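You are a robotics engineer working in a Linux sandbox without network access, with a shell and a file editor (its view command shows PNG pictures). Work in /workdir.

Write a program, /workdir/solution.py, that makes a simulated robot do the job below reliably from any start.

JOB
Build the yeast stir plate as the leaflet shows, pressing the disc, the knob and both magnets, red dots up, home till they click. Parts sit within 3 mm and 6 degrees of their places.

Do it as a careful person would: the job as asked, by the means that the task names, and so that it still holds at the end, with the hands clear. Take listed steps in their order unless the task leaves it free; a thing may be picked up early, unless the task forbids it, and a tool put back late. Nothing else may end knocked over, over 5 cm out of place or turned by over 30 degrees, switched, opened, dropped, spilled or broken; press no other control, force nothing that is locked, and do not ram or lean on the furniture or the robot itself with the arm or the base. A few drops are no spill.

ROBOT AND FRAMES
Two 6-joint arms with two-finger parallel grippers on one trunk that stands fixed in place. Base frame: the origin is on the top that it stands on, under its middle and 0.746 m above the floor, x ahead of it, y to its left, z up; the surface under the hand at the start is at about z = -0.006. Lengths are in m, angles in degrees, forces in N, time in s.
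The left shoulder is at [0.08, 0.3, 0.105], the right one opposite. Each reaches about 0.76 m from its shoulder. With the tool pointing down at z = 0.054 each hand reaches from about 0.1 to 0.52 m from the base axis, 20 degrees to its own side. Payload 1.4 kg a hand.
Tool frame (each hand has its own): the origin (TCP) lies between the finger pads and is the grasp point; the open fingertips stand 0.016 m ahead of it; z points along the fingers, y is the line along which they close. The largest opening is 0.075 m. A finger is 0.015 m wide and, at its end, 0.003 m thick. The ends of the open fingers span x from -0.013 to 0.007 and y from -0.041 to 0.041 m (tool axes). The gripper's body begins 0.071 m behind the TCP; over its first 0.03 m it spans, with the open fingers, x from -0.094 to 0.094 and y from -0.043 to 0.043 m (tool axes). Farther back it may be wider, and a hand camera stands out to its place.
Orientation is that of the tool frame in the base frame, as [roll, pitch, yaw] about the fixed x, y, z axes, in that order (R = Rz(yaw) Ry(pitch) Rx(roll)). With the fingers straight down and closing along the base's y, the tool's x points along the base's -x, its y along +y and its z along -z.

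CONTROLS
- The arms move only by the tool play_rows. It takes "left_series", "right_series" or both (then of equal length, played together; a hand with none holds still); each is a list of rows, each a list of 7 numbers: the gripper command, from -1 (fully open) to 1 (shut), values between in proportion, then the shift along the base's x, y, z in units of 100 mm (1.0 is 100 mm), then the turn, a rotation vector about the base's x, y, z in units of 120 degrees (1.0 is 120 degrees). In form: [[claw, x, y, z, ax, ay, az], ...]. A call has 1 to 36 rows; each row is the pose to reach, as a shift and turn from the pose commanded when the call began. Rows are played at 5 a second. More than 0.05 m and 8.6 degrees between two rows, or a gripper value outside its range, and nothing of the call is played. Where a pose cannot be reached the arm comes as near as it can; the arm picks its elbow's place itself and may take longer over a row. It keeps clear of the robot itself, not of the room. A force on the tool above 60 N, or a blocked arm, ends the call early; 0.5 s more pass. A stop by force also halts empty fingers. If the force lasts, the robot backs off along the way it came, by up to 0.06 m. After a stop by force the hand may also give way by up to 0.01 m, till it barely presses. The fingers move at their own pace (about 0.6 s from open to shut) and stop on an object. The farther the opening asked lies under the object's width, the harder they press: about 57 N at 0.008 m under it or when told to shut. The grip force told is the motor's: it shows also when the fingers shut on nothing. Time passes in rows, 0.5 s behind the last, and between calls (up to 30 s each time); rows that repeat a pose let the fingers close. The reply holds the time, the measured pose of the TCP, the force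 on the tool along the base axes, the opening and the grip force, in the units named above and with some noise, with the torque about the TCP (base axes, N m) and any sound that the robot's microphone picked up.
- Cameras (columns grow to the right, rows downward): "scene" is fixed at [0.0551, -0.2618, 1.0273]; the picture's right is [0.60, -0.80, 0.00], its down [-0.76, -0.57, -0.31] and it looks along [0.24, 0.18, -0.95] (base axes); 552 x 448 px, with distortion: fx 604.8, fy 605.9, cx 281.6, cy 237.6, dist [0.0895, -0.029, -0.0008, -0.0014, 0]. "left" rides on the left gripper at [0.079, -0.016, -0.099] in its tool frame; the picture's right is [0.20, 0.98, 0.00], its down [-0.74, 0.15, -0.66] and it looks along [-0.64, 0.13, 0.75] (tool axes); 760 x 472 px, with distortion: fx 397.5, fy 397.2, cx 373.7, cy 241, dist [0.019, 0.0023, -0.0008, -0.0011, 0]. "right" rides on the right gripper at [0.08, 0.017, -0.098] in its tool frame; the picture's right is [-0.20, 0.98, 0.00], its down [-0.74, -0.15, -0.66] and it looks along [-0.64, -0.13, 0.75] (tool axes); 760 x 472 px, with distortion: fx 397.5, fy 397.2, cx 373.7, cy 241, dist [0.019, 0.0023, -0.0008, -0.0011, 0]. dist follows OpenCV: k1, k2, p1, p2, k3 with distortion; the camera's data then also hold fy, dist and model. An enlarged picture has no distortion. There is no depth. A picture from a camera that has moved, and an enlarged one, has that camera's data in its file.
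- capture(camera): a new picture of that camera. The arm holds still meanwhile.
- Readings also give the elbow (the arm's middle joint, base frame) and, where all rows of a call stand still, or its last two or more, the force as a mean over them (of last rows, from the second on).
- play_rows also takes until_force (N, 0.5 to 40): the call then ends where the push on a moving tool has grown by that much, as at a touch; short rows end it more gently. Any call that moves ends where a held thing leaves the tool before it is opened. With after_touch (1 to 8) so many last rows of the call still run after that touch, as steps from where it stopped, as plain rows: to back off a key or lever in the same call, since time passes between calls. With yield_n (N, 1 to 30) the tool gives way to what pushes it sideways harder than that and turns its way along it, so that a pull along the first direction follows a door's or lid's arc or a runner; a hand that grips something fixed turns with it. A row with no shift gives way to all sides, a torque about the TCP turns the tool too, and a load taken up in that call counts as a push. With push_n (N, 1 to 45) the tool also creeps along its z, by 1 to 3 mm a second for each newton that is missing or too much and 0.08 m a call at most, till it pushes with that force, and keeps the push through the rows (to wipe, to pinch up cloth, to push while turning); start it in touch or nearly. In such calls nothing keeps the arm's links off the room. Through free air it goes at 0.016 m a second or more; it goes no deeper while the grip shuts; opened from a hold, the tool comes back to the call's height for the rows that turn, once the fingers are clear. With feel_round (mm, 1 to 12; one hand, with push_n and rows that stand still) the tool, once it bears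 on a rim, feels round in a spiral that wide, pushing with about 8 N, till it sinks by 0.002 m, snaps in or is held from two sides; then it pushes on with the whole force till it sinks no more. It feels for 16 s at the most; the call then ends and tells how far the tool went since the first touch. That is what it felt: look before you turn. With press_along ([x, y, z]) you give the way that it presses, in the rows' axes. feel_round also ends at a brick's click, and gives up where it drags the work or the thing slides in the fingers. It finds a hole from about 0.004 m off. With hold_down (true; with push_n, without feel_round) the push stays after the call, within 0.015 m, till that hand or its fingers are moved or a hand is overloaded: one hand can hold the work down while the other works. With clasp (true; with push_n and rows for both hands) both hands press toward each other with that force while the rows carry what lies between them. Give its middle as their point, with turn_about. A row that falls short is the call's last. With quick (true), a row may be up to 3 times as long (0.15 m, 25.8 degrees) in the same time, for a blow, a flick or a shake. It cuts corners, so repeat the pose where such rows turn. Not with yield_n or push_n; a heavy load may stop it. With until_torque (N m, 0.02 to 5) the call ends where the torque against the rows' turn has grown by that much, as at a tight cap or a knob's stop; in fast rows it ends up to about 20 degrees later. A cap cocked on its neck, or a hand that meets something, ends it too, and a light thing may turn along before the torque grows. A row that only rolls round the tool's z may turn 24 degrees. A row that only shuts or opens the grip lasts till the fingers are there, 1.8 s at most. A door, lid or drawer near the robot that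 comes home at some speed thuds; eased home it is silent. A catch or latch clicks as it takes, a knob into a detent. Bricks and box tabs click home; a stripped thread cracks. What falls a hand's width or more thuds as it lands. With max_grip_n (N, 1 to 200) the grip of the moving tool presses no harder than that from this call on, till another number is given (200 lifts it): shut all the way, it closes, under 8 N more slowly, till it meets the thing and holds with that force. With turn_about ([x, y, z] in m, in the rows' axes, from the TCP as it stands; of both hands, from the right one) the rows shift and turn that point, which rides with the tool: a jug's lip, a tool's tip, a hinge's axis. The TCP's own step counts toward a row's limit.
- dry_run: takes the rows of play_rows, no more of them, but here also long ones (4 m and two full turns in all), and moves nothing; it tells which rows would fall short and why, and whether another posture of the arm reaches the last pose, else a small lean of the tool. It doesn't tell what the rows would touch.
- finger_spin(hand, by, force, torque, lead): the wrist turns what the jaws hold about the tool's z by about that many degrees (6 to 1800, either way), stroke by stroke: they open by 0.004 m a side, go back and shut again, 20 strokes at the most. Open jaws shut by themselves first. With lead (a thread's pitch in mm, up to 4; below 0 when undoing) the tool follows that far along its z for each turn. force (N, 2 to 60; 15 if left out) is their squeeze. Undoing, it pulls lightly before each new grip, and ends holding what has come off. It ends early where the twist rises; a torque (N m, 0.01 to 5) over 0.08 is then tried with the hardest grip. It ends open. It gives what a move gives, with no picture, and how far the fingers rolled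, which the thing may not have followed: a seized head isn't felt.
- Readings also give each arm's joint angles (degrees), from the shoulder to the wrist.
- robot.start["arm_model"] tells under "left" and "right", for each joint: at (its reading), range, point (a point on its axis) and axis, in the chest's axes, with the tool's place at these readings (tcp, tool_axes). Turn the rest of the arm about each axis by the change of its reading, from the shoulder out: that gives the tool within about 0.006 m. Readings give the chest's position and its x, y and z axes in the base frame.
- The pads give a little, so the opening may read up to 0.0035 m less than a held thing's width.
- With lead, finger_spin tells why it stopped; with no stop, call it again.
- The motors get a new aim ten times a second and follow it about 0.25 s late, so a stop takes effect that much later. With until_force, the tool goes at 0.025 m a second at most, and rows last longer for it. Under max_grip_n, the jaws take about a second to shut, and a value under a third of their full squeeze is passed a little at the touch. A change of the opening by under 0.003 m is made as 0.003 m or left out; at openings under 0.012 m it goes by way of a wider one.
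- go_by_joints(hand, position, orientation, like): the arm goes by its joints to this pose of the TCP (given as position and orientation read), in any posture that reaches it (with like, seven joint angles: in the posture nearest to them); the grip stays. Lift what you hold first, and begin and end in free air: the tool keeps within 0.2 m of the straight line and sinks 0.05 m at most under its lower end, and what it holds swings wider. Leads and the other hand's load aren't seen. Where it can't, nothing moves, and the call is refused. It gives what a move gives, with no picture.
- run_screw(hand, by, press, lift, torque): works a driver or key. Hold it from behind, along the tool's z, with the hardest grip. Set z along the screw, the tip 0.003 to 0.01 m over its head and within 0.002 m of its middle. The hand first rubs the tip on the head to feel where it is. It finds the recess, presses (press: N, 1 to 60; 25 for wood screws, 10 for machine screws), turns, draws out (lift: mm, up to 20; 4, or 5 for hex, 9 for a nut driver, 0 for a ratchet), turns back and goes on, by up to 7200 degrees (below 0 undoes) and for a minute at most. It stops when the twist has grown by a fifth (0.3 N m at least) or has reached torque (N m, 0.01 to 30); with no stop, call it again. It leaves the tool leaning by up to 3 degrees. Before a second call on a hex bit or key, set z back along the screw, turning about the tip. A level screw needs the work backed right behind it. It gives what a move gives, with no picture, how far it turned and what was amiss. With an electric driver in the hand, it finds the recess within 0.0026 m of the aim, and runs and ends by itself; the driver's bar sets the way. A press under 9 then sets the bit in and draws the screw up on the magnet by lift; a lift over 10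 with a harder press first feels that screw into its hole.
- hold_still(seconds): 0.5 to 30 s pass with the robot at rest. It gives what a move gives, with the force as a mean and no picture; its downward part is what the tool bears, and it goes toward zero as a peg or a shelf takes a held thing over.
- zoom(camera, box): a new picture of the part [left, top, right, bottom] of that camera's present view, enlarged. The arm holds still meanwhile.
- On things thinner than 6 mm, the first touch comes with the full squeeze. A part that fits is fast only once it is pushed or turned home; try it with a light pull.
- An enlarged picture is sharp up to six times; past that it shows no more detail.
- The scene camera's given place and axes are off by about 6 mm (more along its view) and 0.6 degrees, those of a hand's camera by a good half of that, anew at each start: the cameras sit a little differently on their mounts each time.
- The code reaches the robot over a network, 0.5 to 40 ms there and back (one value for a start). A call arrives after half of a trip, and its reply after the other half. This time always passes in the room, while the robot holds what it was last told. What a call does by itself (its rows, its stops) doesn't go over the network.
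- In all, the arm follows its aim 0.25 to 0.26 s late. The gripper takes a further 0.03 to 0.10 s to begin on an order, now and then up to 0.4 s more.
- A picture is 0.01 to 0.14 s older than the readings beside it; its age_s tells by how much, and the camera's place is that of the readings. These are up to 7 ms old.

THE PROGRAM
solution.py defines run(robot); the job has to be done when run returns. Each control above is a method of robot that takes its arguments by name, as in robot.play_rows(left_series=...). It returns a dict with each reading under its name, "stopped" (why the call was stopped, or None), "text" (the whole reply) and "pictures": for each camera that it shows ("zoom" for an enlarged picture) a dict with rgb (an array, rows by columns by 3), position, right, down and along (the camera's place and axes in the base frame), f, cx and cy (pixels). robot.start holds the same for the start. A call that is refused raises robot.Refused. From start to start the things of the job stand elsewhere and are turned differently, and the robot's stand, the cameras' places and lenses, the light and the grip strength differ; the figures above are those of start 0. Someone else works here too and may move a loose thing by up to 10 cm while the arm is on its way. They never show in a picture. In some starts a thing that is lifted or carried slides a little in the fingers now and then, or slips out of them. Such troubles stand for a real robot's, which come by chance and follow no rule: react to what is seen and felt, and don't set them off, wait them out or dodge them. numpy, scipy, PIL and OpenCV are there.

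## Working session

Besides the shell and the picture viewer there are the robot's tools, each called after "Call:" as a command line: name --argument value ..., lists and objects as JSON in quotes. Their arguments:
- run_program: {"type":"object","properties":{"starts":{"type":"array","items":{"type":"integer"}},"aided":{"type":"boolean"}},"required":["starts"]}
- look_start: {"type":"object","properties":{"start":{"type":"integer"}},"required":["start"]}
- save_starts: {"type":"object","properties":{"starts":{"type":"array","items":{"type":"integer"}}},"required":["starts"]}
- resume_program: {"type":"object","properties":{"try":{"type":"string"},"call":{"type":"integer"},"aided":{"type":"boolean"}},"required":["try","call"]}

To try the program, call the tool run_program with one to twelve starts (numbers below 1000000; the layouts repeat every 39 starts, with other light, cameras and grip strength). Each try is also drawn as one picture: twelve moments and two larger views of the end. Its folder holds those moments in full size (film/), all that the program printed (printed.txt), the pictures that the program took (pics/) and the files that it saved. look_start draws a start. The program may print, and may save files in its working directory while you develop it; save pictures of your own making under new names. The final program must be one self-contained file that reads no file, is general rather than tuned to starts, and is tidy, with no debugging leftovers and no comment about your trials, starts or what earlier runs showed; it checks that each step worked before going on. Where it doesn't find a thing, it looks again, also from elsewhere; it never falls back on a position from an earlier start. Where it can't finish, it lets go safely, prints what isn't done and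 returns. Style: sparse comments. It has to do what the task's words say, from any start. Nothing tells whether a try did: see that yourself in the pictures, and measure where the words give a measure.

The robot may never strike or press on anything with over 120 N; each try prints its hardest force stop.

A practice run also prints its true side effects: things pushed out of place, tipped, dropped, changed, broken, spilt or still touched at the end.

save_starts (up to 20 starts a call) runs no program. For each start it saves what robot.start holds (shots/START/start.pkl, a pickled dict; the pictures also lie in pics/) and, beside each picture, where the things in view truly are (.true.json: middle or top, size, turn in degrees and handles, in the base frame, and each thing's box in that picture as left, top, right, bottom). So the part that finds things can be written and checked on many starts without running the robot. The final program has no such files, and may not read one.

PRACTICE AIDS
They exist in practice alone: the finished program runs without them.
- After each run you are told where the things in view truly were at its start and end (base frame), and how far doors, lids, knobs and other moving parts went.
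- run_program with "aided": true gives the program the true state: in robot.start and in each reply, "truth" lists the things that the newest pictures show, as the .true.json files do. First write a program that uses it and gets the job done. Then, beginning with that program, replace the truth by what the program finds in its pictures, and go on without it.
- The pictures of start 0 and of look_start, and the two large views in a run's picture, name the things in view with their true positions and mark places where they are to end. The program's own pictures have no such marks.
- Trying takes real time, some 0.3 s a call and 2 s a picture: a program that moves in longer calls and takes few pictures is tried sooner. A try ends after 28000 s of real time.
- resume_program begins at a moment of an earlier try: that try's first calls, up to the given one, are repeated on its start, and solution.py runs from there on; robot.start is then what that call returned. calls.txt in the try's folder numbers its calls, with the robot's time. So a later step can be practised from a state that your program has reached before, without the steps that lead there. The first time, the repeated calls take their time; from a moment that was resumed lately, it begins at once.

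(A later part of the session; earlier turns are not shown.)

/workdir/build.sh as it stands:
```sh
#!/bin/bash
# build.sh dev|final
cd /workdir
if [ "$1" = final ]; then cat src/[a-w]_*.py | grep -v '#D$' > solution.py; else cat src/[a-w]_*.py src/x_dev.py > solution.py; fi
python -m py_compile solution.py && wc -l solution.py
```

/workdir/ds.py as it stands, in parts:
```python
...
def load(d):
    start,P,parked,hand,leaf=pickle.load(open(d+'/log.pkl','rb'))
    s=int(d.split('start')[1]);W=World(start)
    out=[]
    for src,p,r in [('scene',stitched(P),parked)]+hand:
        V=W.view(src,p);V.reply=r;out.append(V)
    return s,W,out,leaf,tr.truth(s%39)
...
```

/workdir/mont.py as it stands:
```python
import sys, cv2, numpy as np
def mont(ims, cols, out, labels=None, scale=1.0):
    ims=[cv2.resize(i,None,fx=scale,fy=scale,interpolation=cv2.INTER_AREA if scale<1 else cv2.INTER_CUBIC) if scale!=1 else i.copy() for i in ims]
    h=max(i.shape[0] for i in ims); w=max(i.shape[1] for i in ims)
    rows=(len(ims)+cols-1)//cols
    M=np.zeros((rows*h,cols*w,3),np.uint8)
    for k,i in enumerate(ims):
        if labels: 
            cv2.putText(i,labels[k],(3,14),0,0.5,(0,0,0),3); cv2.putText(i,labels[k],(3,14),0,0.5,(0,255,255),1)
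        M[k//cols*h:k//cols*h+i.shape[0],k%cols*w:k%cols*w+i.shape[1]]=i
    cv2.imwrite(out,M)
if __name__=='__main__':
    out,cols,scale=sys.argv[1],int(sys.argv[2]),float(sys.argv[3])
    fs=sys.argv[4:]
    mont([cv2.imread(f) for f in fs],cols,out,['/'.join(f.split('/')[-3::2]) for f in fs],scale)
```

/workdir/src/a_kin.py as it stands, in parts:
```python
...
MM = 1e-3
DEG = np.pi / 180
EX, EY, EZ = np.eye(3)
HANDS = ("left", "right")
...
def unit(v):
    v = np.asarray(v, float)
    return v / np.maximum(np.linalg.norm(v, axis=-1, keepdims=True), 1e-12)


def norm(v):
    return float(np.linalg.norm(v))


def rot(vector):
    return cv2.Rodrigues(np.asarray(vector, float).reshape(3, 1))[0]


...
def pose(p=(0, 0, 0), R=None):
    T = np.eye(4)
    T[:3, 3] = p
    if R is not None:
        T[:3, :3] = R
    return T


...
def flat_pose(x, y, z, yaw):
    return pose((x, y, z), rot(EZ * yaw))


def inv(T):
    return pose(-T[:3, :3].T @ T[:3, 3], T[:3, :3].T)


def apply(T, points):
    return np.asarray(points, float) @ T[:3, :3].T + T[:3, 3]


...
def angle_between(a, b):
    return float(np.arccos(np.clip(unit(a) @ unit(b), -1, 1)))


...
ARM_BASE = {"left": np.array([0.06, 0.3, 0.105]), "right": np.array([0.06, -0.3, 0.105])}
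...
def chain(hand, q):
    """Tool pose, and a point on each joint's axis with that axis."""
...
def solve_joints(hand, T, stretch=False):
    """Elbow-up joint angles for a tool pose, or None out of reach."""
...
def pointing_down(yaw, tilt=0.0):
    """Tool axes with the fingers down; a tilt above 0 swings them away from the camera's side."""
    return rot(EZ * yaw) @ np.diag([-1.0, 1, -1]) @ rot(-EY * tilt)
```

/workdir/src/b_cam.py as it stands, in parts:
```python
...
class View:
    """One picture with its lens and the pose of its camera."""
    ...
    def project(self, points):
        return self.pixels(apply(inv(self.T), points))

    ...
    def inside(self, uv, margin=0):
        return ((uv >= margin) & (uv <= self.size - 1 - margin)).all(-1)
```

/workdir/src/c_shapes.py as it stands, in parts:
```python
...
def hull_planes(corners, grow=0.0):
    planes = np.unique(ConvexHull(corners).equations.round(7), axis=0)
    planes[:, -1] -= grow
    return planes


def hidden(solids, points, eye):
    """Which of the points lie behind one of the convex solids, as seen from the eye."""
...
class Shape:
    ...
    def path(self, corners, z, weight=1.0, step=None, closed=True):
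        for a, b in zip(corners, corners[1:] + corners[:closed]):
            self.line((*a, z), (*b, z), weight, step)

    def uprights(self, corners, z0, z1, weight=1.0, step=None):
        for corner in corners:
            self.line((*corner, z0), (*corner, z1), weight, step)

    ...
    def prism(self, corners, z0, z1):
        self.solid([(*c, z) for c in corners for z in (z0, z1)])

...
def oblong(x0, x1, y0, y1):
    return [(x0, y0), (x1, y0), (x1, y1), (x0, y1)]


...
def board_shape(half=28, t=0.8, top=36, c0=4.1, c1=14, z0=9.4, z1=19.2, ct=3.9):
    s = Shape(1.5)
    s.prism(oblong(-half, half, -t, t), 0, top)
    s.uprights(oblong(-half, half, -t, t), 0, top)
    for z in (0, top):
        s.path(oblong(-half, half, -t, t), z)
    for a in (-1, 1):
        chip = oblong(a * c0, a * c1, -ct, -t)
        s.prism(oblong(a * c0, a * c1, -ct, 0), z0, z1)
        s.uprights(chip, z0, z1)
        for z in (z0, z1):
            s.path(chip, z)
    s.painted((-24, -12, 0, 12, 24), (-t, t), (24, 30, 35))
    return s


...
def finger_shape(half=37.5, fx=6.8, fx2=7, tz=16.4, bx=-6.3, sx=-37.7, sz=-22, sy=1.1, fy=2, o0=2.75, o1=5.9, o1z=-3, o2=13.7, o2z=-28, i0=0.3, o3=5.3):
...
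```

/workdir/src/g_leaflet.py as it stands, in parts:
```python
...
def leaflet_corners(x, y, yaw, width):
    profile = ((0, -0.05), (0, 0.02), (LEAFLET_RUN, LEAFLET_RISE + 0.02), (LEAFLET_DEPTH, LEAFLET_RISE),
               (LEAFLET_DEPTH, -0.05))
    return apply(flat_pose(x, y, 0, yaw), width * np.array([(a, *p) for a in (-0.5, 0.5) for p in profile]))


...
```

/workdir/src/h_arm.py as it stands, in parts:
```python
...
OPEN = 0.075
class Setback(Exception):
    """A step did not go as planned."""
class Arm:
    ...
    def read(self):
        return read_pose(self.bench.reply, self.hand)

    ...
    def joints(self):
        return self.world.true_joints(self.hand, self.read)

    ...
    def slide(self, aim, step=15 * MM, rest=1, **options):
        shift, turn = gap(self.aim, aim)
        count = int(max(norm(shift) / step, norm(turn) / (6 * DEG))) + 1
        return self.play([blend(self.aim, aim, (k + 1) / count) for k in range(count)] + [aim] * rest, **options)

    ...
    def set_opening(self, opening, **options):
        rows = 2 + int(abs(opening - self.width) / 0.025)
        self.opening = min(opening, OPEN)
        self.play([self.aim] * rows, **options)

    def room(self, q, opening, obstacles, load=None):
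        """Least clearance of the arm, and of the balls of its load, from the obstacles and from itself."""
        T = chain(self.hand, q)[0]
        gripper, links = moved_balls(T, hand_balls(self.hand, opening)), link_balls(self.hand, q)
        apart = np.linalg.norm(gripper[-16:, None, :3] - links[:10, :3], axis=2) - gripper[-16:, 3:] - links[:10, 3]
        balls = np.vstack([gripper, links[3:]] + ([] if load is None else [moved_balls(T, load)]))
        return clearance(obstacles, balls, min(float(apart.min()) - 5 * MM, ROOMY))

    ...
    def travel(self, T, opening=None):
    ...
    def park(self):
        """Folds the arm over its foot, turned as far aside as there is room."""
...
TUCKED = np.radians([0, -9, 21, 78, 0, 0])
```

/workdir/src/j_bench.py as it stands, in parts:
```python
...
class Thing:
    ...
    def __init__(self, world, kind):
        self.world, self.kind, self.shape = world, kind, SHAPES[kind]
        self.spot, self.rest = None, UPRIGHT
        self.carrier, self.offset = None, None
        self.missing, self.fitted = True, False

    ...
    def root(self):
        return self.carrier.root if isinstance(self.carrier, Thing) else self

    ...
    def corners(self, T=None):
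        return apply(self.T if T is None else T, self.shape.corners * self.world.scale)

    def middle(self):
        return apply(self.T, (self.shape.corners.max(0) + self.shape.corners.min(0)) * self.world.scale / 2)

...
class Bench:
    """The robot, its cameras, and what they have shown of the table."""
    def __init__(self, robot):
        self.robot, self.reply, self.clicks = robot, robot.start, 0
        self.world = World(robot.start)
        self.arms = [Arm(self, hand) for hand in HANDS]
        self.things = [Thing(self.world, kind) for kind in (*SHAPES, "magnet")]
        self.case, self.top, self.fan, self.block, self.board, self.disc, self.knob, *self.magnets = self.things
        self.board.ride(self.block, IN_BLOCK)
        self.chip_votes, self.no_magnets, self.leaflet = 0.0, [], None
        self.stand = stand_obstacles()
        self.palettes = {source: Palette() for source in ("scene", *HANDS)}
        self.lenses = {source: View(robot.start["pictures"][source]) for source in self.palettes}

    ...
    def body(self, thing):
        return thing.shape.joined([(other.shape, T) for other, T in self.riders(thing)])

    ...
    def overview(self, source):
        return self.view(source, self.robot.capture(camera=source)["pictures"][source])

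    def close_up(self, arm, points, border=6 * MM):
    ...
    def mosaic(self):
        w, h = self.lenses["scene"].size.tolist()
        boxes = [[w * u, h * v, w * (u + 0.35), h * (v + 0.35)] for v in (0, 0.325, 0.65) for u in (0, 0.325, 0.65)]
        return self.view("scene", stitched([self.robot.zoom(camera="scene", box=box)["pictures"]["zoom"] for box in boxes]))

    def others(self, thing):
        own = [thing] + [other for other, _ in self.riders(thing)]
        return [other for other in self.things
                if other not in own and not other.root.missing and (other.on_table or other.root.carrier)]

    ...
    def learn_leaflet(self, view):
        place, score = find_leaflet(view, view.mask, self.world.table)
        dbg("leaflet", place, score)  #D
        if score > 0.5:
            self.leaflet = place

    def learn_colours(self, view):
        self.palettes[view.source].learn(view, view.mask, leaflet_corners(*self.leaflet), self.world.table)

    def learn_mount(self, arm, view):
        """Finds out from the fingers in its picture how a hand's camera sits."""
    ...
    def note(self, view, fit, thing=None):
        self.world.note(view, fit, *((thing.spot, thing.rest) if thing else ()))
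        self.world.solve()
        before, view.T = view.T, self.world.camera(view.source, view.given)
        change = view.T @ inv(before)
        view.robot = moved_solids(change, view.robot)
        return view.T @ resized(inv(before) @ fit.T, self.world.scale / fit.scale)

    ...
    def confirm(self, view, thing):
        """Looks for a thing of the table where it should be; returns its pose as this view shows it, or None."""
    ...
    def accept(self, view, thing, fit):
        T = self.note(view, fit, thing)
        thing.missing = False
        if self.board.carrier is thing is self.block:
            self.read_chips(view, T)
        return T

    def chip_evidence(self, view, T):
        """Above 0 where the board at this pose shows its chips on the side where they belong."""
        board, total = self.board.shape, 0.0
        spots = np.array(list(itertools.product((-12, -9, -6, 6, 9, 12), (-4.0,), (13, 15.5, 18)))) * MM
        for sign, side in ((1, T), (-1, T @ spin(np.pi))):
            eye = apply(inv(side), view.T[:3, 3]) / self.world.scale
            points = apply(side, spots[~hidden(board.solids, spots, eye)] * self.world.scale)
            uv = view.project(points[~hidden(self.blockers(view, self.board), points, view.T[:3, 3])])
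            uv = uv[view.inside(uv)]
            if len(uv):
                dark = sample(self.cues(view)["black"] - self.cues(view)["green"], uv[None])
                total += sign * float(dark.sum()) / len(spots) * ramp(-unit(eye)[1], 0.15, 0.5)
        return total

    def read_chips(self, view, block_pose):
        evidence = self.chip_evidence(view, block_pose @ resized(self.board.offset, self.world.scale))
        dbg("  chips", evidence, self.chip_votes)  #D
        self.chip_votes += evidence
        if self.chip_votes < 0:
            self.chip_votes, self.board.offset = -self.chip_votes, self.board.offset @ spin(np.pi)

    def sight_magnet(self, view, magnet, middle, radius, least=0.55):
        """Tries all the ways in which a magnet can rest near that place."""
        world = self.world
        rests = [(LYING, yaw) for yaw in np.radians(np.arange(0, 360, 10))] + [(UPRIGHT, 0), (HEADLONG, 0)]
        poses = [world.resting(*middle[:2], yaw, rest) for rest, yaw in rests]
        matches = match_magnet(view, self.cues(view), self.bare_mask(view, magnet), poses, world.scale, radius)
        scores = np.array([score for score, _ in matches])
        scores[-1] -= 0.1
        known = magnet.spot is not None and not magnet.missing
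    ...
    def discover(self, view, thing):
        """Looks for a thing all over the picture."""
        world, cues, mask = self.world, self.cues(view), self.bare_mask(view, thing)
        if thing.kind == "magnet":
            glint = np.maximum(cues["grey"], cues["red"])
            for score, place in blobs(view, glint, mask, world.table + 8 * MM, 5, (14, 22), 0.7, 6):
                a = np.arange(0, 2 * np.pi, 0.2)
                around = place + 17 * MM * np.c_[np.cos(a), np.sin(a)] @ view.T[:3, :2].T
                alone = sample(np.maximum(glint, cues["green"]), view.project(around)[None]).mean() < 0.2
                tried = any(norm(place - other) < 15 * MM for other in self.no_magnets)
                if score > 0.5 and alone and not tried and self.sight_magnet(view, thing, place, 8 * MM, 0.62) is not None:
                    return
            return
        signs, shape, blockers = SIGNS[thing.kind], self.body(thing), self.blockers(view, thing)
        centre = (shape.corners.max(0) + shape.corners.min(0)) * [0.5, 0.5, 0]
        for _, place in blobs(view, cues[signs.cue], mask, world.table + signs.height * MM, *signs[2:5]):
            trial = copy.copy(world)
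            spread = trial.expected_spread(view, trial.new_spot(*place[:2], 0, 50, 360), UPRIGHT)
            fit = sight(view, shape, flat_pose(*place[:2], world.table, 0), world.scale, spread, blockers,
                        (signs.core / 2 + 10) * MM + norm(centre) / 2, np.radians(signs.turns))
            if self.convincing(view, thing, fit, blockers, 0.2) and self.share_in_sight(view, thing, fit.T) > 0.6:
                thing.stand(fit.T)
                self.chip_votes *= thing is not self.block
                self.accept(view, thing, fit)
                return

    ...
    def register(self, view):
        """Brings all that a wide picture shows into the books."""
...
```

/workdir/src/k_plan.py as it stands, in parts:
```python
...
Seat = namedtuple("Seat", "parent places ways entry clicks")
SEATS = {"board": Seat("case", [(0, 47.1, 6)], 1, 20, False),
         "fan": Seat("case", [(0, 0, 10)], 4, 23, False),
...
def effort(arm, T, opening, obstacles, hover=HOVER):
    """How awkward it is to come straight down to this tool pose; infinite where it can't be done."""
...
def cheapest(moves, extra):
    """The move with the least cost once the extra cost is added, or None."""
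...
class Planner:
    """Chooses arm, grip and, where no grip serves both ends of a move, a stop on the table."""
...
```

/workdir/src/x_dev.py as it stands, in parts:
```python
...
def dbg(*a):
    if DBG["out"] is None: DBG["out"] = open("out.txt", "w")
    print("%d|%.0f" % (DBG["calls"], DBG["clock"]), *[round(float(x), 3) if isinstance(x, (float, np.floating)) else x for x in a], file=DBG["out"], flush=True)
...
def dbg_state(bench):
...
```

```bash
cd /workdir && cat > src/l_look.py <<'E'


# ----------------------------------------------------------- looking round

class Lookout:
    """Moves the arms so that the cameras see what is needed."""

    def __init__(self, bench):
        self.bench, self.world = bench, bench.world

    def begin(self):
        bench, pictures = self.bench, self.bench.robot.start["pictures"]
        bench.learn_leaflet(bench.view("scene", pictures["scene"]))
        for arm in bench.arms:
            bench.learn_mount(arm, bench.view(arm.hand, pictures[arm.hand]))
        first_views = [bench.view(hand, pictures[hand]) for hand in HANDS]
        for arm in bench.arms:
            arm.slide(chain(arm.hand, [arm.joints[0], *TUCKED[1:]])[0], 35 * MM)
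        bench.learn_leaflet(bench.overview("scene"))
        if bench.leaflet is None:
            raise Setback("the leaflet is not in sight")
        for view in first_views:
            bench.learn_colours(view)
        self.survey()
        bench.learn_leaflet(bench.overview("scene"))
        for arm in bench.arms:
            self.calibrate(arm)

    def survey(self):
        for arm in self.bench.arms:
            arm.park()
        self.bench.register(self.bench.mosaic())

    def make_way(self, arm):
        for other in self.bench.arms:
            if other is not arm:
                other.park()

    def vantage(self, arms, point, distance, cost):
        """The best move that has a camera look at the point; cost prices the arm and its direction of view."""
        obstacles, moves = self.bench.obstacles(), []
        for arm, yaw, tilt in itertools.product(arms, range(0, 360, 15), (-15, 0, 15, 30)):
            mount, R = self.world.mount(arm.hand), pointing_down(yaw * DEG, tilt * DEG)
            ray = R @ mount[:3, :3] @ unit([0, -0.27, 1])
            for span in distance * np.array([1, 1.3, 1.7]):
                T = pose(point - span * ray - R @ mount[:3, 3], R)
                if T[2, 3] > self.world.table + 75 * MM:
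                    moves.append(Move(cost(arm, ray) + span / distance, arm, None, T))
        return cheapest(moves, lambda move: effort(move.arm, move.goal, OPEN, obstacles, 0) + 3 * float(
            move.arm.room(solve_joints(move.arm.hand, move.goal, stretch=True), OPEN, obstacles) < 15 * MM))

    def go(self, move):
        if move:
            self.make_way(move.arm)
            move.arm.travel(move.goal, OPEN)
        return move

    def calibrate(self, arm):
        """Looks at the larger things from several sides, which shows the errors of the arm's joints."""
        bench, base = self.bench, ARM_BASE[arm.hand]
        self.make_way(arm)
        for k, (side, slope) in enumerate(((0, 25), (-70, 30), (70, 20), (15, 50))):
            marks = sorted((thing.middle() for thing in (bench.case, bench.top, bench.fan, bench.block) if not thing.missing),
                           key=lambda point: abs(norm(point - base) - 0.35))
            point = marks[k % len(marks[:2])] if marks else np.array([0.35, base[1] / 2, 0])
            outward = rot(EZ * side * DEG) @ unit((point - base) * [1, 1, 0])
            wanted = np.sin(slope * DEG) * outward - np.cos(slope * DEG) * EZ
            if self.go(self.vantage([arm], point, 0.3, lambda _, ray: 5 * angle_between(ray, wanted))):
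                bench.register(bench.overview(arm.hand))
        arm.set_opening(25 * MM)
        bench.learn_mount(arm, bench.close_up(arm, apply(arm.T, finger_shape(arm.width / 2 / MM).corners)))

    def find(self, thing):
        """Searches with each camera in turn till the thing is found."""
        bench = self.bench
        for arm in bench.arms:
            inward = -1 if arm.hand == "left" else 1
            for bearing, tilt in ((-20, 20), (15, 25), (50, 25), (60, 0), (20, -5), (-25, -5)):
                if not thing.root.missing or arm.load:
                    break
                q = np.radians([inward * bearing, -9, 14, 85 - tilt, 0, 0])
                self.make_way(arm)
                if arm.room(q, OPEN, bench.obstacles(arm, rough=True)) > 5 * MM:
                    arm.travel(chain(arm.hand, q)[0], OPEN)
                    bench.register(bench.overview(arm.hand))
        if thing.root.missing:
            raise Setback(f"the {thing.root.kind} is not to be found")

    def check(self, arm, thing):
        """The pose of a thing of the table as this arm's camera shows it from where it is."""
        bench = self.bench
        for border in (15 * MM, 40 * MM):
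            T = bench.confirm(bench.close_up(arm, apply(thing.T, bench.body(thing).corners * self.world.scale), border), thing)
            if T is not None:
                return T
        thing.missing = True
        bench.register(bench.overview(arm.hand))
        raise Setback(f"the {thing.kind} is not where it was")

    def face(self, thing, normal):
        """Looks at one side of a thing."""
        move = self.go(self.vantage(self.bench.arms, thing.middle(), 0.2, lambda _, ray: 4 * max(ray @ normal, -0.65)))
        if move:
            self.check(move.arm, thing.root)
E
cat > src/m_job.py <<'E'


# ------------------------------------------------------------------ the job

class Job:
    def __init__(self, robot):
        self.bench = Bench(robot)
        self.world, self.plan, self.lookout = self.bench.world, Planner(self.bench), Lookout(self.bench)


def run(robot):
    job = Job(robot)
    job.lookout.begin()
    for thing in job.bench.things:
        try:
            job.lookout.find(thing)
        except Setback as e:
            dbg(e)
    for m in job.bench.magnets:
        if not m.missing:
            try:
                job.lookout.face(m, m.T[:3, 2])
            except Setback as e:
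                dbg(e)
    dbg_state(job.bench)
E
sed -i 's/self.missing, self.fitted = True, False/self.missing, self.fitted, self.dot_seen = True, False, False/' src/j_bench.py && ./build.sh dev
```

```text
2016 solution.py
```

Call:
run_program --starts '[0,1]' --aided true

```text
start 0: the program ran to its end; ended at 75 s after 42 calls; force stops 0; side effects: none; picture: runs/013_start0/film.png
truly, at the start (base frame, m): stir plate case middle [0.297, -0.174, 0.019], turned -79.0 degrees; speed board middle [0.218, 0.037, 0.018], turned -109.0 degrees; fan middle [0.259, -0.06, 0.006], turned -34.0 degrees; stir plate top middle [0.401, -0.325, 0.004], turned -22.0 degrees; magnet disc middle [0.35, 0.171, 0.0], turned 162.0 degrees; magnet middle [0.419, -0.136, 0.0], turned 3.0 degrees; magnet middle [0.368, -0.002, 0.0], turned -71.0 degrees; speed knob middle [0.372, -0.46, 0.004], turned 28.0 degrees; leaflet middle [0.576, -0.078, 0.118], turned -86.0 degrees; dried wort tub middle [0.578, 0.565, 0.064], turned -83.0 degrees; slotted block middle [0.218, 0.037, 0.002], turned -109.0 degrees
truly, at the end (base frame, m): stir plate case middle [0.297, -0.174, 0.019], turned -79.0 degrees; speed board middle [0.218, 0.037, 0.018], turned -109.0 degrees; fan middle [0.259, -0.06, 0.006], turned -34.0 degrees; stir plate top middle [0.401, -0.325, 0.004], turned -22.0 degrees; magnet disc middle [0.35, 0.171, 0.0], turned 162.0 degrees; magnet middle [0.419, -0.136, 0.0], turned 3.0 degrees; magnet middle [0.368, -0.002, 0.0], turned -71.0 degrees; speed knob middle [0.372, -0.46, 0.004], turned 28.0 degrees; slotted block middle [0.218, 0.037, 0.002], turned -109.0 degrees; leaflet middle [0.576, -0.078, 0.118], turned -86.0 degrees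; dried wort tub middle [0.578, 0.565, 0.064], turned -83.0 degrees

start 1: the program ran to its end; ended at 89 s after 42 calls; force stops 0; side effects: none; picture: runs/013_start1/film.png
truly, at the start (base frame, m): stir plate case middle [0.284, -0.153, 0.017], turned -71.0 degrees; speed board middle [0.296, 0.041, 0.016], turned -96.0 degrees; fan middle [0.184, 0.002, 0.004], turned -22.0 degrees; stir plate top middle [0.434, -0.43, 0.002], turned 99.0 degrees; magnet disc middle [0.408, 0.11, -0.002], turned 103.0 degrees; magnet middle [0.429, -0.246, -0.002], turned 72.0 degrees; magnet middle [0.316, 0.168, -0.002], turned -145.0 degrees; speed knob middle [0.32, -0.362, 0.002], turned 84.0 degrees; slotted block middle [0.296, 0.041, 0.0], turned -96.0 degrees; leaflet middle [0.633, -0.005, 0.128], turned -82.0 degrees; dried wort tub middle [0.605, 0.632, 0.072], turned -84.0 degrees
truly, at the end (base frame, m): stir plate case middle [0.284, -0.153, 0.017], turned -71.0 degrees; speed board middle [0.296, 0.041, 0.016], turned -96.0 degrees; fan middle [0.184, 0.002, 0.004], turned -22.0 degrees; stir plate top middle [0.434, -0.43, 0.002], turned 99.0 degrees; magnet disc middle [0.408, 0.11, -0.002], turned 103.0 degrees; magnet middle [0.429, -0.246, -0.002], turned 72.0 degrees; magnet middle [0.316, 0.168, -0.002], turned -145.0 degrees; speed knob middle [0.32, -0.362, 0.002], turned 84.0 degrees; leaflet middle [0.633, -0.005, 0.128], turned -82.0 degrees; slotted block middle [0.296, 0.041, 0.0], turned -96.0 degrees
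```

```bash
cd /workdir && cat runs/013_start0/out.txt | cut -c1-220; grep -E "state|END|TEXT|shifted" runs/013_start1/out.txt | cut -c1-220
```

```text
0|0 leaflet [ 0.49 -0.07 -1.5   0.38] 0.927
0|0 fingers left 0.954 [ 1.68 -0.57 -1.7 ]
0|0 fingers right 0.881 [5.21 1.36 4.19]
3|6 leaflet [ 0.49 -0.07 -1.5   0.39] 0.942
14|12 register scene
14|12   fit f001 case 0.83 n488 1.0
14|12   fit f002 top 0.96 n309 1.0
14|12   fit f003 fan 0.88 n255 1.0
14|12   fit f004 block 0.61 n271 0.505
14|12   chips 0.0 0.0
14|12   fit f005 disc 0.95 n172 1.0
14|12   fit f006 knob 0.78 n113 1.0
14|12   magnet f007 [ 0.42 -0.13] k 18 0.89 rival 0.84 lying 0.89 up 0.00
14|12   magnet f008 [0.36 0.  ] k 29 0.88 rival 0.78 lying 0.88 up 0.27
14|12   state s=0.957 z=-5.6 case(-1,6,1) top(-1,9,1) fan(-2,4,0) block(-4,2,2) board(-2,2,-178) disc(-6,3,1) knob(1,10,0) magnet(-3,6,-179) magnet(-5,4,-0)
15|12 leaflet [ 0.48 -0.07 -1.5   0.38] 0.947
17|24 register left
17|24   fit f009 case 0.54 n209 1.0
17|24   fit f010 fan 0.65 n188 0.999
17|24   fit f011 block 0.65 n199 1.0
17|24   chips -0.812 0.0
17|24   fit f012 disc 0.87 n156 1.0
17|24   state s=0.960 z=-6.8 case(7,11,1) top(7,13,0) fan(7,10,0) block(5,8,1) board(4,8,1) disc(4,8,1) knob(9,14,0) magnet(6,10,-179) magnet(5,9,-1)
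19|28 register left
19|28   fit f013 case 0.67 n339 1.0
19|28   fit f014 fan 0.67 n200 0.711
19|28   fit f015 block 0.59 n124 0.603
19|28   chips -0.31 0.812
19|28   magnet f016 [ 0.43 -0.13] k 0 0.84 rival 0.54 lying 0.84 up 0.00
19|28   state s=0.963 z=-7.6 case(11,6,1) top(11,7,0) fan(11,5,0) block(9,4,1) board(8,4,1) disc(9,4,1) knob(12,7,0) magnet(12,8,-2) magnet(9,5,-1)
21|33 register left
21|33   fit f017 fan 0.68 n123 0.939
21|33   fit f018 block 0.58 n209 1.0
21|33   chips 0.929 0.502
21|33   fit f019 disc 0.81 n146 1.0
21|33   magnet f020 [0.38 0.  ] k 29 0.77 rival 0.66 lying 0.77 up 0.41
21|33   state s=0.963 z=-7.3 case(11,5,1) top(11,7,0) fan(10,5,0) block(9,3,1) board(8,4,1) disc(8,4,1) knob(11,7,0) magnet(11,8,-2) magnet(9,4,2)
23|36 register left
23|36   fit f021 case 0.60 n266 1.0
23|36   fit f022 fan 0.72 n199 0.964
23|36   fit f023 block 0.51 n151 1.0
23|36   magnet f024 [0.38 0.  ] k 30 0.77 rival 0.67 lying 0.77 up 0.35
23|36   state s=0.963 z=-7.6 case(11,6,1) top(11,8,0) fan(11,6,-0) block(9,4,1) board(8,5,1) disc(9,5,0) knob(11,8,0) magnet(11,8,-2) magnet(10,5,4)
25|38 fingers left 0.838 [ 0.45 -0.29 -0.54]
28|47 register right
28|47   fit f025 case 0.78 n363 1.0
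28|47   fit f026 fan 0.88 n241 1.0
28|47   fit f027 block 0.67 n153 0.0
28|47   fit f028 disc 0.92 n165 1.0
28|47   magnet f029 [0.38 0.  ] k 28 0.79 rival 0.63 lying 0.79 up 0.43
28|47   state s=0.963 z=-7.8 case(12,5,1) top(12,7,0) fan(12,5,0) block(10,3,1) board(9,4,1) disc(10,4,1) knob(13,7,-0) magnet(12,7,-2) magnet(11,4,1)
30|53 register right
30|53   fit f030 top 0.92 n297 1.0
30|53   fit f031 knob 0.68 n94 0.998
30|53   state s=0.965 z=-7.9 case(11,3,1) top(12,4,0) fan(11,3,-0) block(10,2,1) board(8,2,1) disc(10,3,0) knob(12,4,0) magnet(12,5,-2) magnet(10,2,1)
32|60 register right
32|60   fit f032 fan 0.87 n213 0.919
32|60   fit f033 block 0.63 n128 1.0
32|60   chips -0.264 1.432
32|60   fit f034 disc 0.94 n169 1.0
32|60   magnet f035 [0.38 0.  ] k 29 0.88 rival 0.79 lying 0.88 up 0.27
32|60   state s=0.966 z=-7.9 case(12,3,1) top(12,4,0) fan(11,3,-0) block(10,2,1) board(8,2,1) disc(10,3,0) knob(13,4,0) magnet(12,5,-2) magnet(11,2,0)
34|67 register right
34|67   fit f036 case 0.73 n258 1.0
34|67   fit f037 top 0.78 n249 1.0
34|67   fit f038 knob 0.88 n122 1.0
34|67   state s=0.967 z=-7.6 case(10,2,0) top(10,2,-0) fan(10,2,-0) block(9,2,0) board(7,2,0) disc(10,2,0) knob(10,2,0) magnet(10,4,-2) magnet(10,2,0)
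36|69 fingers right 0.79 [ 0.21  0.16 -0.23]
38|72   magnet f039 [ 0.43 -0.13] k 0 0.00 rival 0.00 lying 0.00 up 0.00
39|72   magnet f040 [ 0.43 -0.13] k 0 0.00 rival 0.00 lying 0.00 up 0.00
40|72 register right
40|72   state s=0.967 z=-7.5 case(10,2,0) top(10,2,-0) fan(10,2,-0) block(9,2,0) board(7,2,0) disc(9,2,0) knob(10,2,-0) magnet?(10,4,-2) magnet(9,2,0)
40|72 the magnet is not where it was
42|75   magnet f041 [ 0.38 -0.  ] k 29 0.90 rival 0.63 lying 0.90 up 0.22
42|75   state s=0.968 z=-8.1 case(10,2,0) top(10,2,-0) fan(10,2,-0) block(9,2,0) board(7,2,0) disc(10,2,0) knob(10,2,-0) magnet?(10,4,-2) magnet(9,2,-0)
42|75 END cpu 21.146
14|12   state s=1.010 z=-4.8 case(-12,-1,-0) top(-10,-4,0) fan(-13,0,0) block(-12,1,-0) board(-14,1,-0) disc(-11,2,0) knob(-12,-3,0) magnet(-13,2,178) magnet(-12,-2,0)
17|23   state s=1.012 z=-5.8 case(-2,-2,-0) top(-0,-6,0) fan(-3,-0,0) block(-2,-0,-0) board(-4,0,-0) disc(-0,1,-0) knob(-2,-5,-0) magnet(-2,2,-3) magnet(-1,-3,0)
19|27   state s=1.001 z=-3.0 case(1,-1,-1) top(-1,-2,0) fan(1,0,-0) block?(1,-1,-0) board(-0,-0,-0) disc(2,-1,-0) knob(-1,-2,-0) magnet(2,-0,-3) magnet(-1,-1,-0)
21|34   state s=1.003 z=-3.5 case(2,-0,-1) top(1,-3,0) fan(2,1,-0) block?(3,0,-0) board(1,0,-0) disc(4,0,-0) knob(0,-2,0) magnet(4,1,-3) magnet(0,-1,-0)
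23|39   state s=1.002 z=-4.9 case(2,-2,-1) top(0,-4,0) fan(2,-1,-0) block?(3,-2,-1) board(1,-1,-1) disc(4,-2,-0) knob(0,-3,0) magnet(3,-1,-3) magnet(0,-3,-0)
28|51   state s=1.002 z=-5.5 case(6,-1,-0) top(6,-2,0) fan(5,-1,-0) block(5,-2,-0) board(3,-2,-0) disc(6,-0,-0) knob(5,-2,0) magnet(5,-1,3) magnet(5,-1,0)
30|58   state s=0.999 z=-4.9 case(8,2,0) top(9,3,1) fan(6,1,0) block(6,1,0) board(4,1,0) disc(7,3,0) knob(8,2,0) magnet(5,2,3) magnet(7,3,0)
32|65   state s=1.000 z=-5.1 case(9,2,0) top(10,3,1) fan(7,2,0) block(7,1,0) board(6,1,0) disc(7,3,0) knob(9,2,0) magnet(6,1,9) magnet(8,4,0)
34|69   state s=0.999 z=-4.8 case(9,3,0) top(10,4,1) fan(7,3,0) block(7,3,0) board(6,3,0) disc(7,4,0) knob(9,3,0) magnet(5,3,9) magnet(7,4,-10)
42|89   state s=1.000 z=-4.9 case(8,3,0) top(10,4,1) fan(7,2,0) block(7,3,0) board(5,3,0) disc(7,4,0) knob(9,3,0) magnet(5,3,7) magnet(7,4,-5)
42|89 END cpu 19.56
```

```bash
cd /workdir && cat > m.sh <<'E'
#!/bin/bash
# m.sh rundir cols scale n n n
d=runs/$1; c=$2; s=$3; shift 3
python mont.py tmp/m.jpg $c $s $(for n in "$@"; do ls $d/f$(printf %03d $n)_*; done)
E
chmod +x m.sh; ./m.sh 013_start0 4 0.9 4 11 15 18 23 27 33 39; ls runs/013_start0/pics | tr '\n' ' ' | cut -c1-600
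```

```text
000_left.json 000_left.png 000_right.json 000_right.png 000_scene.json 000_scene.png 004_scene.json 004_scene.png 008_zoom.json 008_zoom.png 009_zoom.json 009_zoom.png 010_zoom.json 010_zoom.png 011_zoom.json 011_zoom.png 012_zoom.json 012_zoom.png 013_zoom.json 013_zoom.png 014_zoom.json 014_zoom.png 015_zoom.json 015_zoom.png 016_zoom.json 016_zoom.png 017_scene.json 017_scene.png 020_left.json 020_left.png 022_left.json 022_left.png 025_left.json 025_left.png 027_left.json 027_left.png 030_zoom.json 030_zoom.png 034_right.json 034_right.png 037_right.json 037_right.png 040_right.json 040_ri
```

View /workdir/tmp/m.jpg

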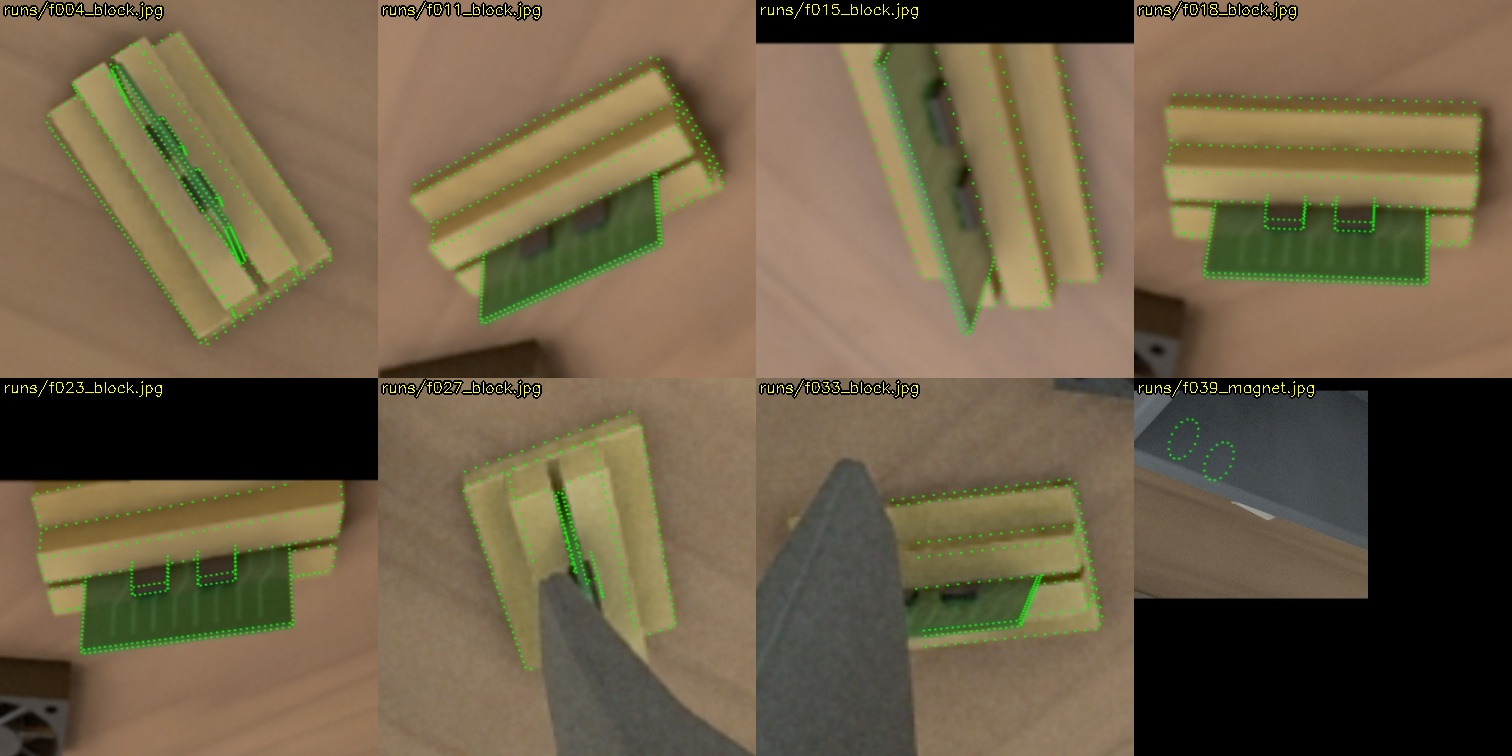

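```bash
cd /workdir && cat > tmp/q2.py <<'E'
import sys; sys.path.insert(0,'/workdir')
from dev import *
import json
B=flat_pose(0.218,0.037,0,-109*DEG);ims=[];L=[]
for f in sorted(glob.glob('runs/013_start0/pics/0[2-4]*_[lr]*t.json')):
    j=json.load(open(f));j['rgb']=cv2.imread(f[:-4]+'png');V=View(j)
    e=apply(inv(B),V.T[:3,3]);print(f[-14:],e)
    u=V.project(np.array([0.218,0.037,0.02]))
    if V.inside(u):
        ims.append(cv2.warpAffine((255*(V.rgb/255.)**0.65).astype(np.uint8),np.array([[2,0,220-2*u[0]],[0,2,220-2*u[1]]]),(440,440),flags=cv2.INTER_CUBIC));L.append(f[-14:]+str(e))
mont(ims,4,'tmp/m.jpg',L)
E
python tmp/q2.py
```

```text
/020_left.json [-0.11 -0.17  0.23]
/022_left.json [-0.14  0.08  0.23]
/025_left.json [-0.02 -0.19  0.23]
/027_left.json [-0.02 -0.16  0.18]
034_right.json [0.26 0.01 0.22]
037_right.json [0.13 0.16 0.23]
040_right.json [0.1  0.15 0.29]
043_right.json [0.4  0.07 0.17]
```

View /workdir/tmp/m.jpg

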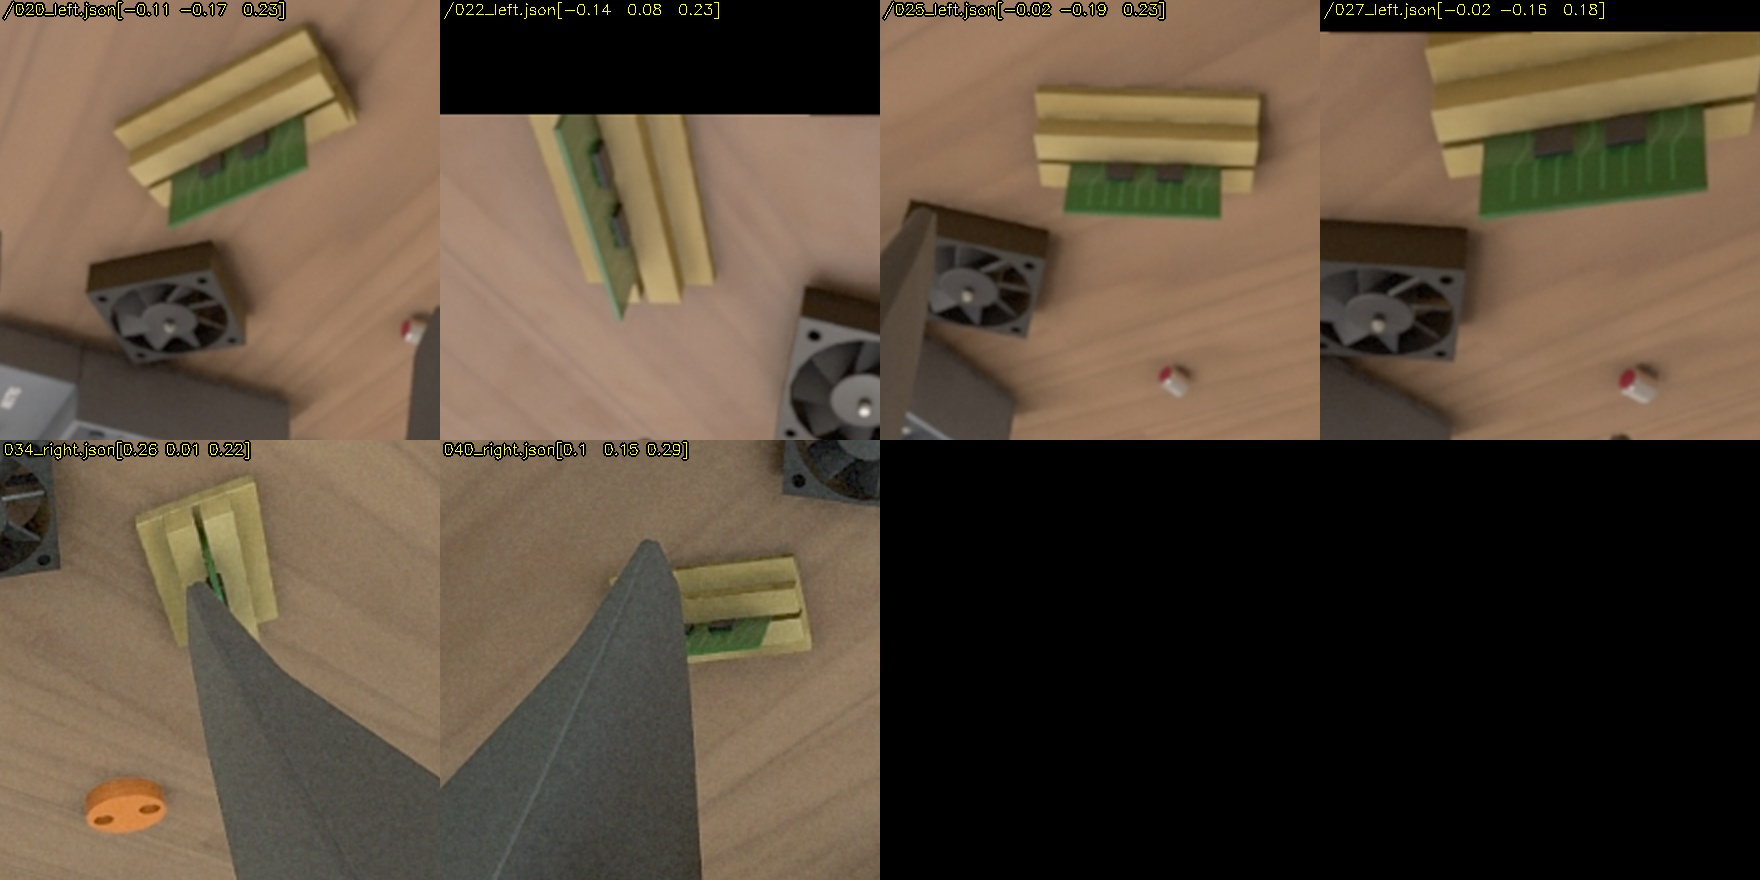

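```bash
cd /workdir && python - <<'E'
import re
p='src/l_look.py';s=open(p).read()
s=s.replace('''    def vantage(self, arms, point, distance, cost):
        """The best move that has a camera look at the point; cost prices the arm and its direction of view."""''','''    def vantage(self, arms, point, distance, cost):
        """The best move that has a camera look at the point; cost prices the direction of view."""''')
s=s.replace("cost(arm, ray) + span","cost(ray) + span").replace("lambda _, ray: 5","lambda ray: 5")
s=s.replace('''        move = self.go(self.vantage(self.bench.arms, thing.middle(), 0.2, lambda _, ray: 4 * max(ray @ normal, -0.65)))
''','''        point = thing.middle()
        screens = [hull_planes(other.corners(), 5 * MM) for other in self.bench.others(thing.root)]
        move = self.go(self.vantage(self.bench.arms, point, 0.2, lambda ray: 4 * max(ray @ normal, -0.65)
                                    + 9 * hidden(screens, point[None] - 0.01 * ray, point - 0.2 * ray)[0]))
''')
open(p,'w').write(s)
E
cat > src/m_job.py <<'E'


class Job:
    def __init__(self, robot):
        self.bench = Bench(robot)
        self.world, self.plan, self.lookout = self.bench.world, Planner(self.bench), Lookout(self.bench)


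def run(robot):
    job = Job(robot);B=job.bench
    job.lookout.begin()
    n=B.board.T[:3,1].copy()
    for s in (1,-1):
        want=unit(-s*n-EZ*0.9)
        m=job.lookout.go(job.lookout.vantage(B.arms,B.board.middle(),0.22,lambda ray:12*angle_between(ray,want)))
        v=B.close_up(m.arm,B.block.corners());cv2.imwrite('side%d.jpg'%s,v.rgb[...,::-1]);dbg(apply(inv(B.board.T),v.T[:3,3]))
    c=leaflet_corners(*B.leaflet);x,y,yaw,w=B.leaflet;F=flat_pose(x,y,0,yaw)
    p=apply(F,w*np.array([[-0.24,0.39*0.58,0.61*0.58],[0.0,0.39*0.86,0.61*0.86]]))
    want=unit(F[:3,1]-EZ*0.6)
    m=job.lookout.go(job.lookout.vantage(B.arms,p.mean(0),0.33,lambda ray:12*angle_between(ray,want)))
    v=B.close_up(m.arm,p);cv2.imwrite('side3.jpg',v.rgb[::-1,::-1,::-1])
E
./build.sh dev
```

```text
2015 solution.py
```

Call:
run_program --starts '[3]' --aided true

```text
start 3: the program crashed; ended at 84 s after 41 calls; force stops 0; side effects: none; picture: runs/014_start3/film.png
truly, at the start (base frame, m): stir plate case middle [0.178, -0.021, 0.023], turned 101.0 degrees; speed board middle [0.32, 0.152, 0.022], turned -53.0 degrees; fan middle [0.241, 0.294, 0.009], turned -84.0 degrees; stir plate top middle [0.24, -0.249, 0.008], turned -1.0 degrees; magnet disc middle [0.405, 0.35, 0.003], turned -96.0 degrees; magnet middle [0.425, -0.035, 0.003], turned -151.0 degrees; magnet middle [0.393, 0.135, 0.003], turned -41.0 degrees; speed knob middle [0.357, -0.213, 0.007], turned 109.0 degrees; slotted block middle [0.32, 0.152, 0.006], turned -53.0 degrees; leaflet middle [0.625, -0.039, 0.127], turned -87.0 degrees
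truly, at the end (base frame, m): stir plate case middle [0.178, -0.021, 0.023], turned 101.0 degrees; speed board middle [0.32, 0.152, 0.022], turned -53.0 degrees; fan middle [0.241, 0.294, 0.009], turned -84.0 degrees; stir plate top middle [0.24, -0.249, 0.008], turned -1.0 degrees; magnet disc middle [0.405, 0.35, 0.003], turned -96.0 degrees; magnet middle [0.425, -0.035, 0.003], turned -151.0 degrees; magnet middle [0.393, 0.135, 0.003], turned -41.0 degrees; speed knob middle [0.357, -0.213, 0.007], turned 109.0 degrees; slotted block middle [0.32, 0.152, 0.006], turned -53.0 degrees; leaflet middle [0.625, -0.039, 0.127], turned -87.0 degrees
Traceback (most recent call last):
  File "solution.py", line 2012, in run
    try: _run(Spy(robot))
         ~~~~^^^^^^^^^^^^
  File "solution.py", line 1941, in run
    v=B.close_up(m.arm,p);cv2.imwrite('side3.jpg',v.rgb[::-1,::-1,::-1])
                 ^^^^^
AttributeError: 'NoneType' object has no attribute 'arm'
```

```bash
cd /workdir && tail -4 runs/014_start3/out.txt; python mont.py tmp/m.jpg 2 1 runs/014_start3/side*.jpg
```

```text
    v=B.close_up(m.arm,p);cv2.imwrite('side3.jpg',v.rgb[::-1,::-1,::-1])
                 ^^^^^
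AttributeError: 'NoneType' object has no attribute 'arm'
```

View /workdir/tmp/m.jpg

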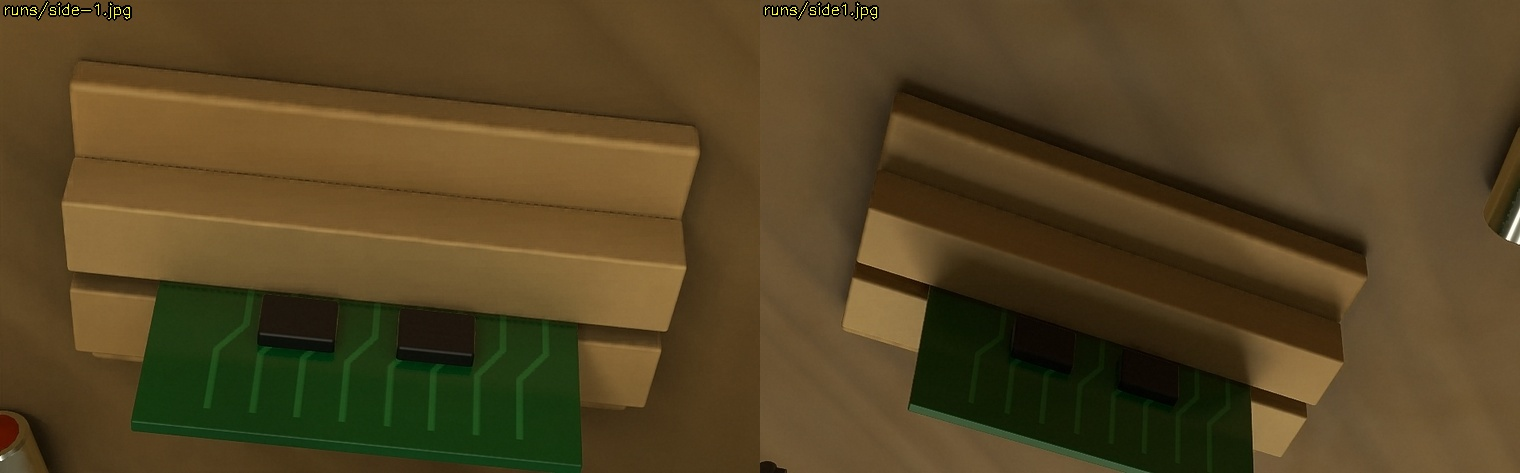

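```bash
cd /workdir && export OMP_NUM_THREADS=1 && python - <<'E'
import re
p='src/j_bench.py';s=open(p).read()
a=s.index("    def chip_evidence");b=s.index("    def sight_magnet")
s=s[:a]+s[b:]
s=s.replace('''        T = self.note(view, fit, thing)
        thing.missing = False
        if self.board.carrier is thing is self.block:
            self.read_chips(view, T)
        return T
''','''        thing.missing = False
        return self.note(view, fit, thing)
''')
s=s.replace("                self.chip_votes *= thing is not self.block\n","")
s=s.replace("self.chip_votes, self.no_magnets, self.leaflet = 0.0, [], None","self.no_magnets, self.leaflet = [], None")
open(p,'w').write(s)
p='src/k_plan.py';s=open(p).read()
s=s.replace("[(0, 47.1, 6)], 1,","[(0, 47.1, 6)], 2,")
open(p,'w').write(s)
p='src/c_shapes.py';s=open(p).read()
s=s.replace('''        chip = oblong(a * c0, a * c1, -ct, -t)
        s.prism(oblong(a * c0, a * c1, -ct, 0), z0, z1)
        s.uprights(chip, z0, z1)
        for z in (z0, z1):
            s.path(chip, z)
''','''        chip = oblong(a * c0, a * c1, -ct, ct)
        s.prism(chip, z0, z1)
        s.uprights(chip, z0, z1, 0.5)
        s.path(chip, z1, 0.5)
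''')
open(p,'w').write(s)
E
cat tmp/f3.py | head -60; ls runs/014_start3/pics | tail -4
```

```text
sys=__import__('sys');sys.path.insert(0,'.')
from dev import *
import inspect
OBS=[list(o)+[[]] for o in pickle.load(open('tmp/obs_scene.pkl','rb'))]+[list(o) for o in pickle.load(open('tmp/obs_hand.pkl','rb'))]
FIX={'case':['out'],'fan':['half'],'disc':['r'],'top':['half','top'],'knob':['top'],'board':['half','top'],'block':['hx']}
def bundle(n,obs,fix,reaches=(3,2.5,2,1.5,1.2,1,0.8,0.7,0.6,0.6)):
    fn=globals()[n+'_shape']; par={k:float(v.default) for k,v in inspect.signature(fn).parameters.items()}
    keys=[k for k in par if k not in fix]
    for reach in reaches:
        sh=fn(**par); alt=[]
        for k in keys:
            for eps in (1e-3,-1e-3):
                a=fn(**{**par,k:par[k]+eps})
                if len(a.samples)==len(sh.samples): break
            a.solids=[]
            alt.append((a,eps) if len(a.samples)==len(sh.samples) else (sh,1))
        H=np.eye(len(keys))*1.0;g=np.zeros(len(keys));scs=[]
        for o in obs:
            if not isinstance(o[1],View): o[1]=View(o[1])
            _,V,T,sc,B=o
            f=fit_shape([V],sh,T,sc,leeway(10,3),B,reaches=(reach,)); o[2]=T=f.T; scs.append(f.score)
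            J,off,st,w,noise,rp=edge_equations(V,sh,T,sc,B,reach)
            idx=visible_edges(V,sh,T,sc,B)[3]; eye=apply(inv(T),V.T[:3,3])/sc
            p0=sh.seen_from(eye)[0][idx]
            Jp=np.stack([(((a.seen_from(eye)[0][idx]-p0)/eps*sc)@T[:3,:3].T*J[:,:3]).sum(1) for a,eps in alt],1)
            sig=np.maximum(0.35*rp,noise); b=st*np.exp(-.5*(off/sig[:,None])**2); tot=b.sum(1); aim=(b*off).sum(1)/(tot+1e-9); tr=w*tot/(tot+.25)/sig**2
            A=np.c_[J[:,:6],Jp]; HH=A.T@(A*tr[:,None]); gg=A.T@(tr*aim)
            K=np.linalg.inv(HH[:6,:6]+leeway(10,3)[:6,:6])
            H+=HH[6:,6:]-HH[6:,:6]@K@HH[:6,6:]; g+=gg[6:]-HH[6:,:6]@K@gg[:6]
        d=np.linalg.solve(H,g)
        for k,x in zip(keys,d): par[k]+=x
    print(n,', '.join(f'{k}={v:.2f}' for k,v in par.items()),np.array(scs))
    return fn(**par)
if __name__=='__main__':
  ims=[]
  for n in sys.argv[1:]:
    obs=[o for o in OBS if o[0]==n]
    sh=bundle(n,obs,FIX[n])
    ims+=[draw(o[1],[(sh,o[2],o[3])],o[4],crop=1.05,size=500) for o in (obs[4],)]
  mont(ims,4,'tmp/a.png')
050_zoom.json
050_zoom.png
053_zoom.json
053_zoom.png
```

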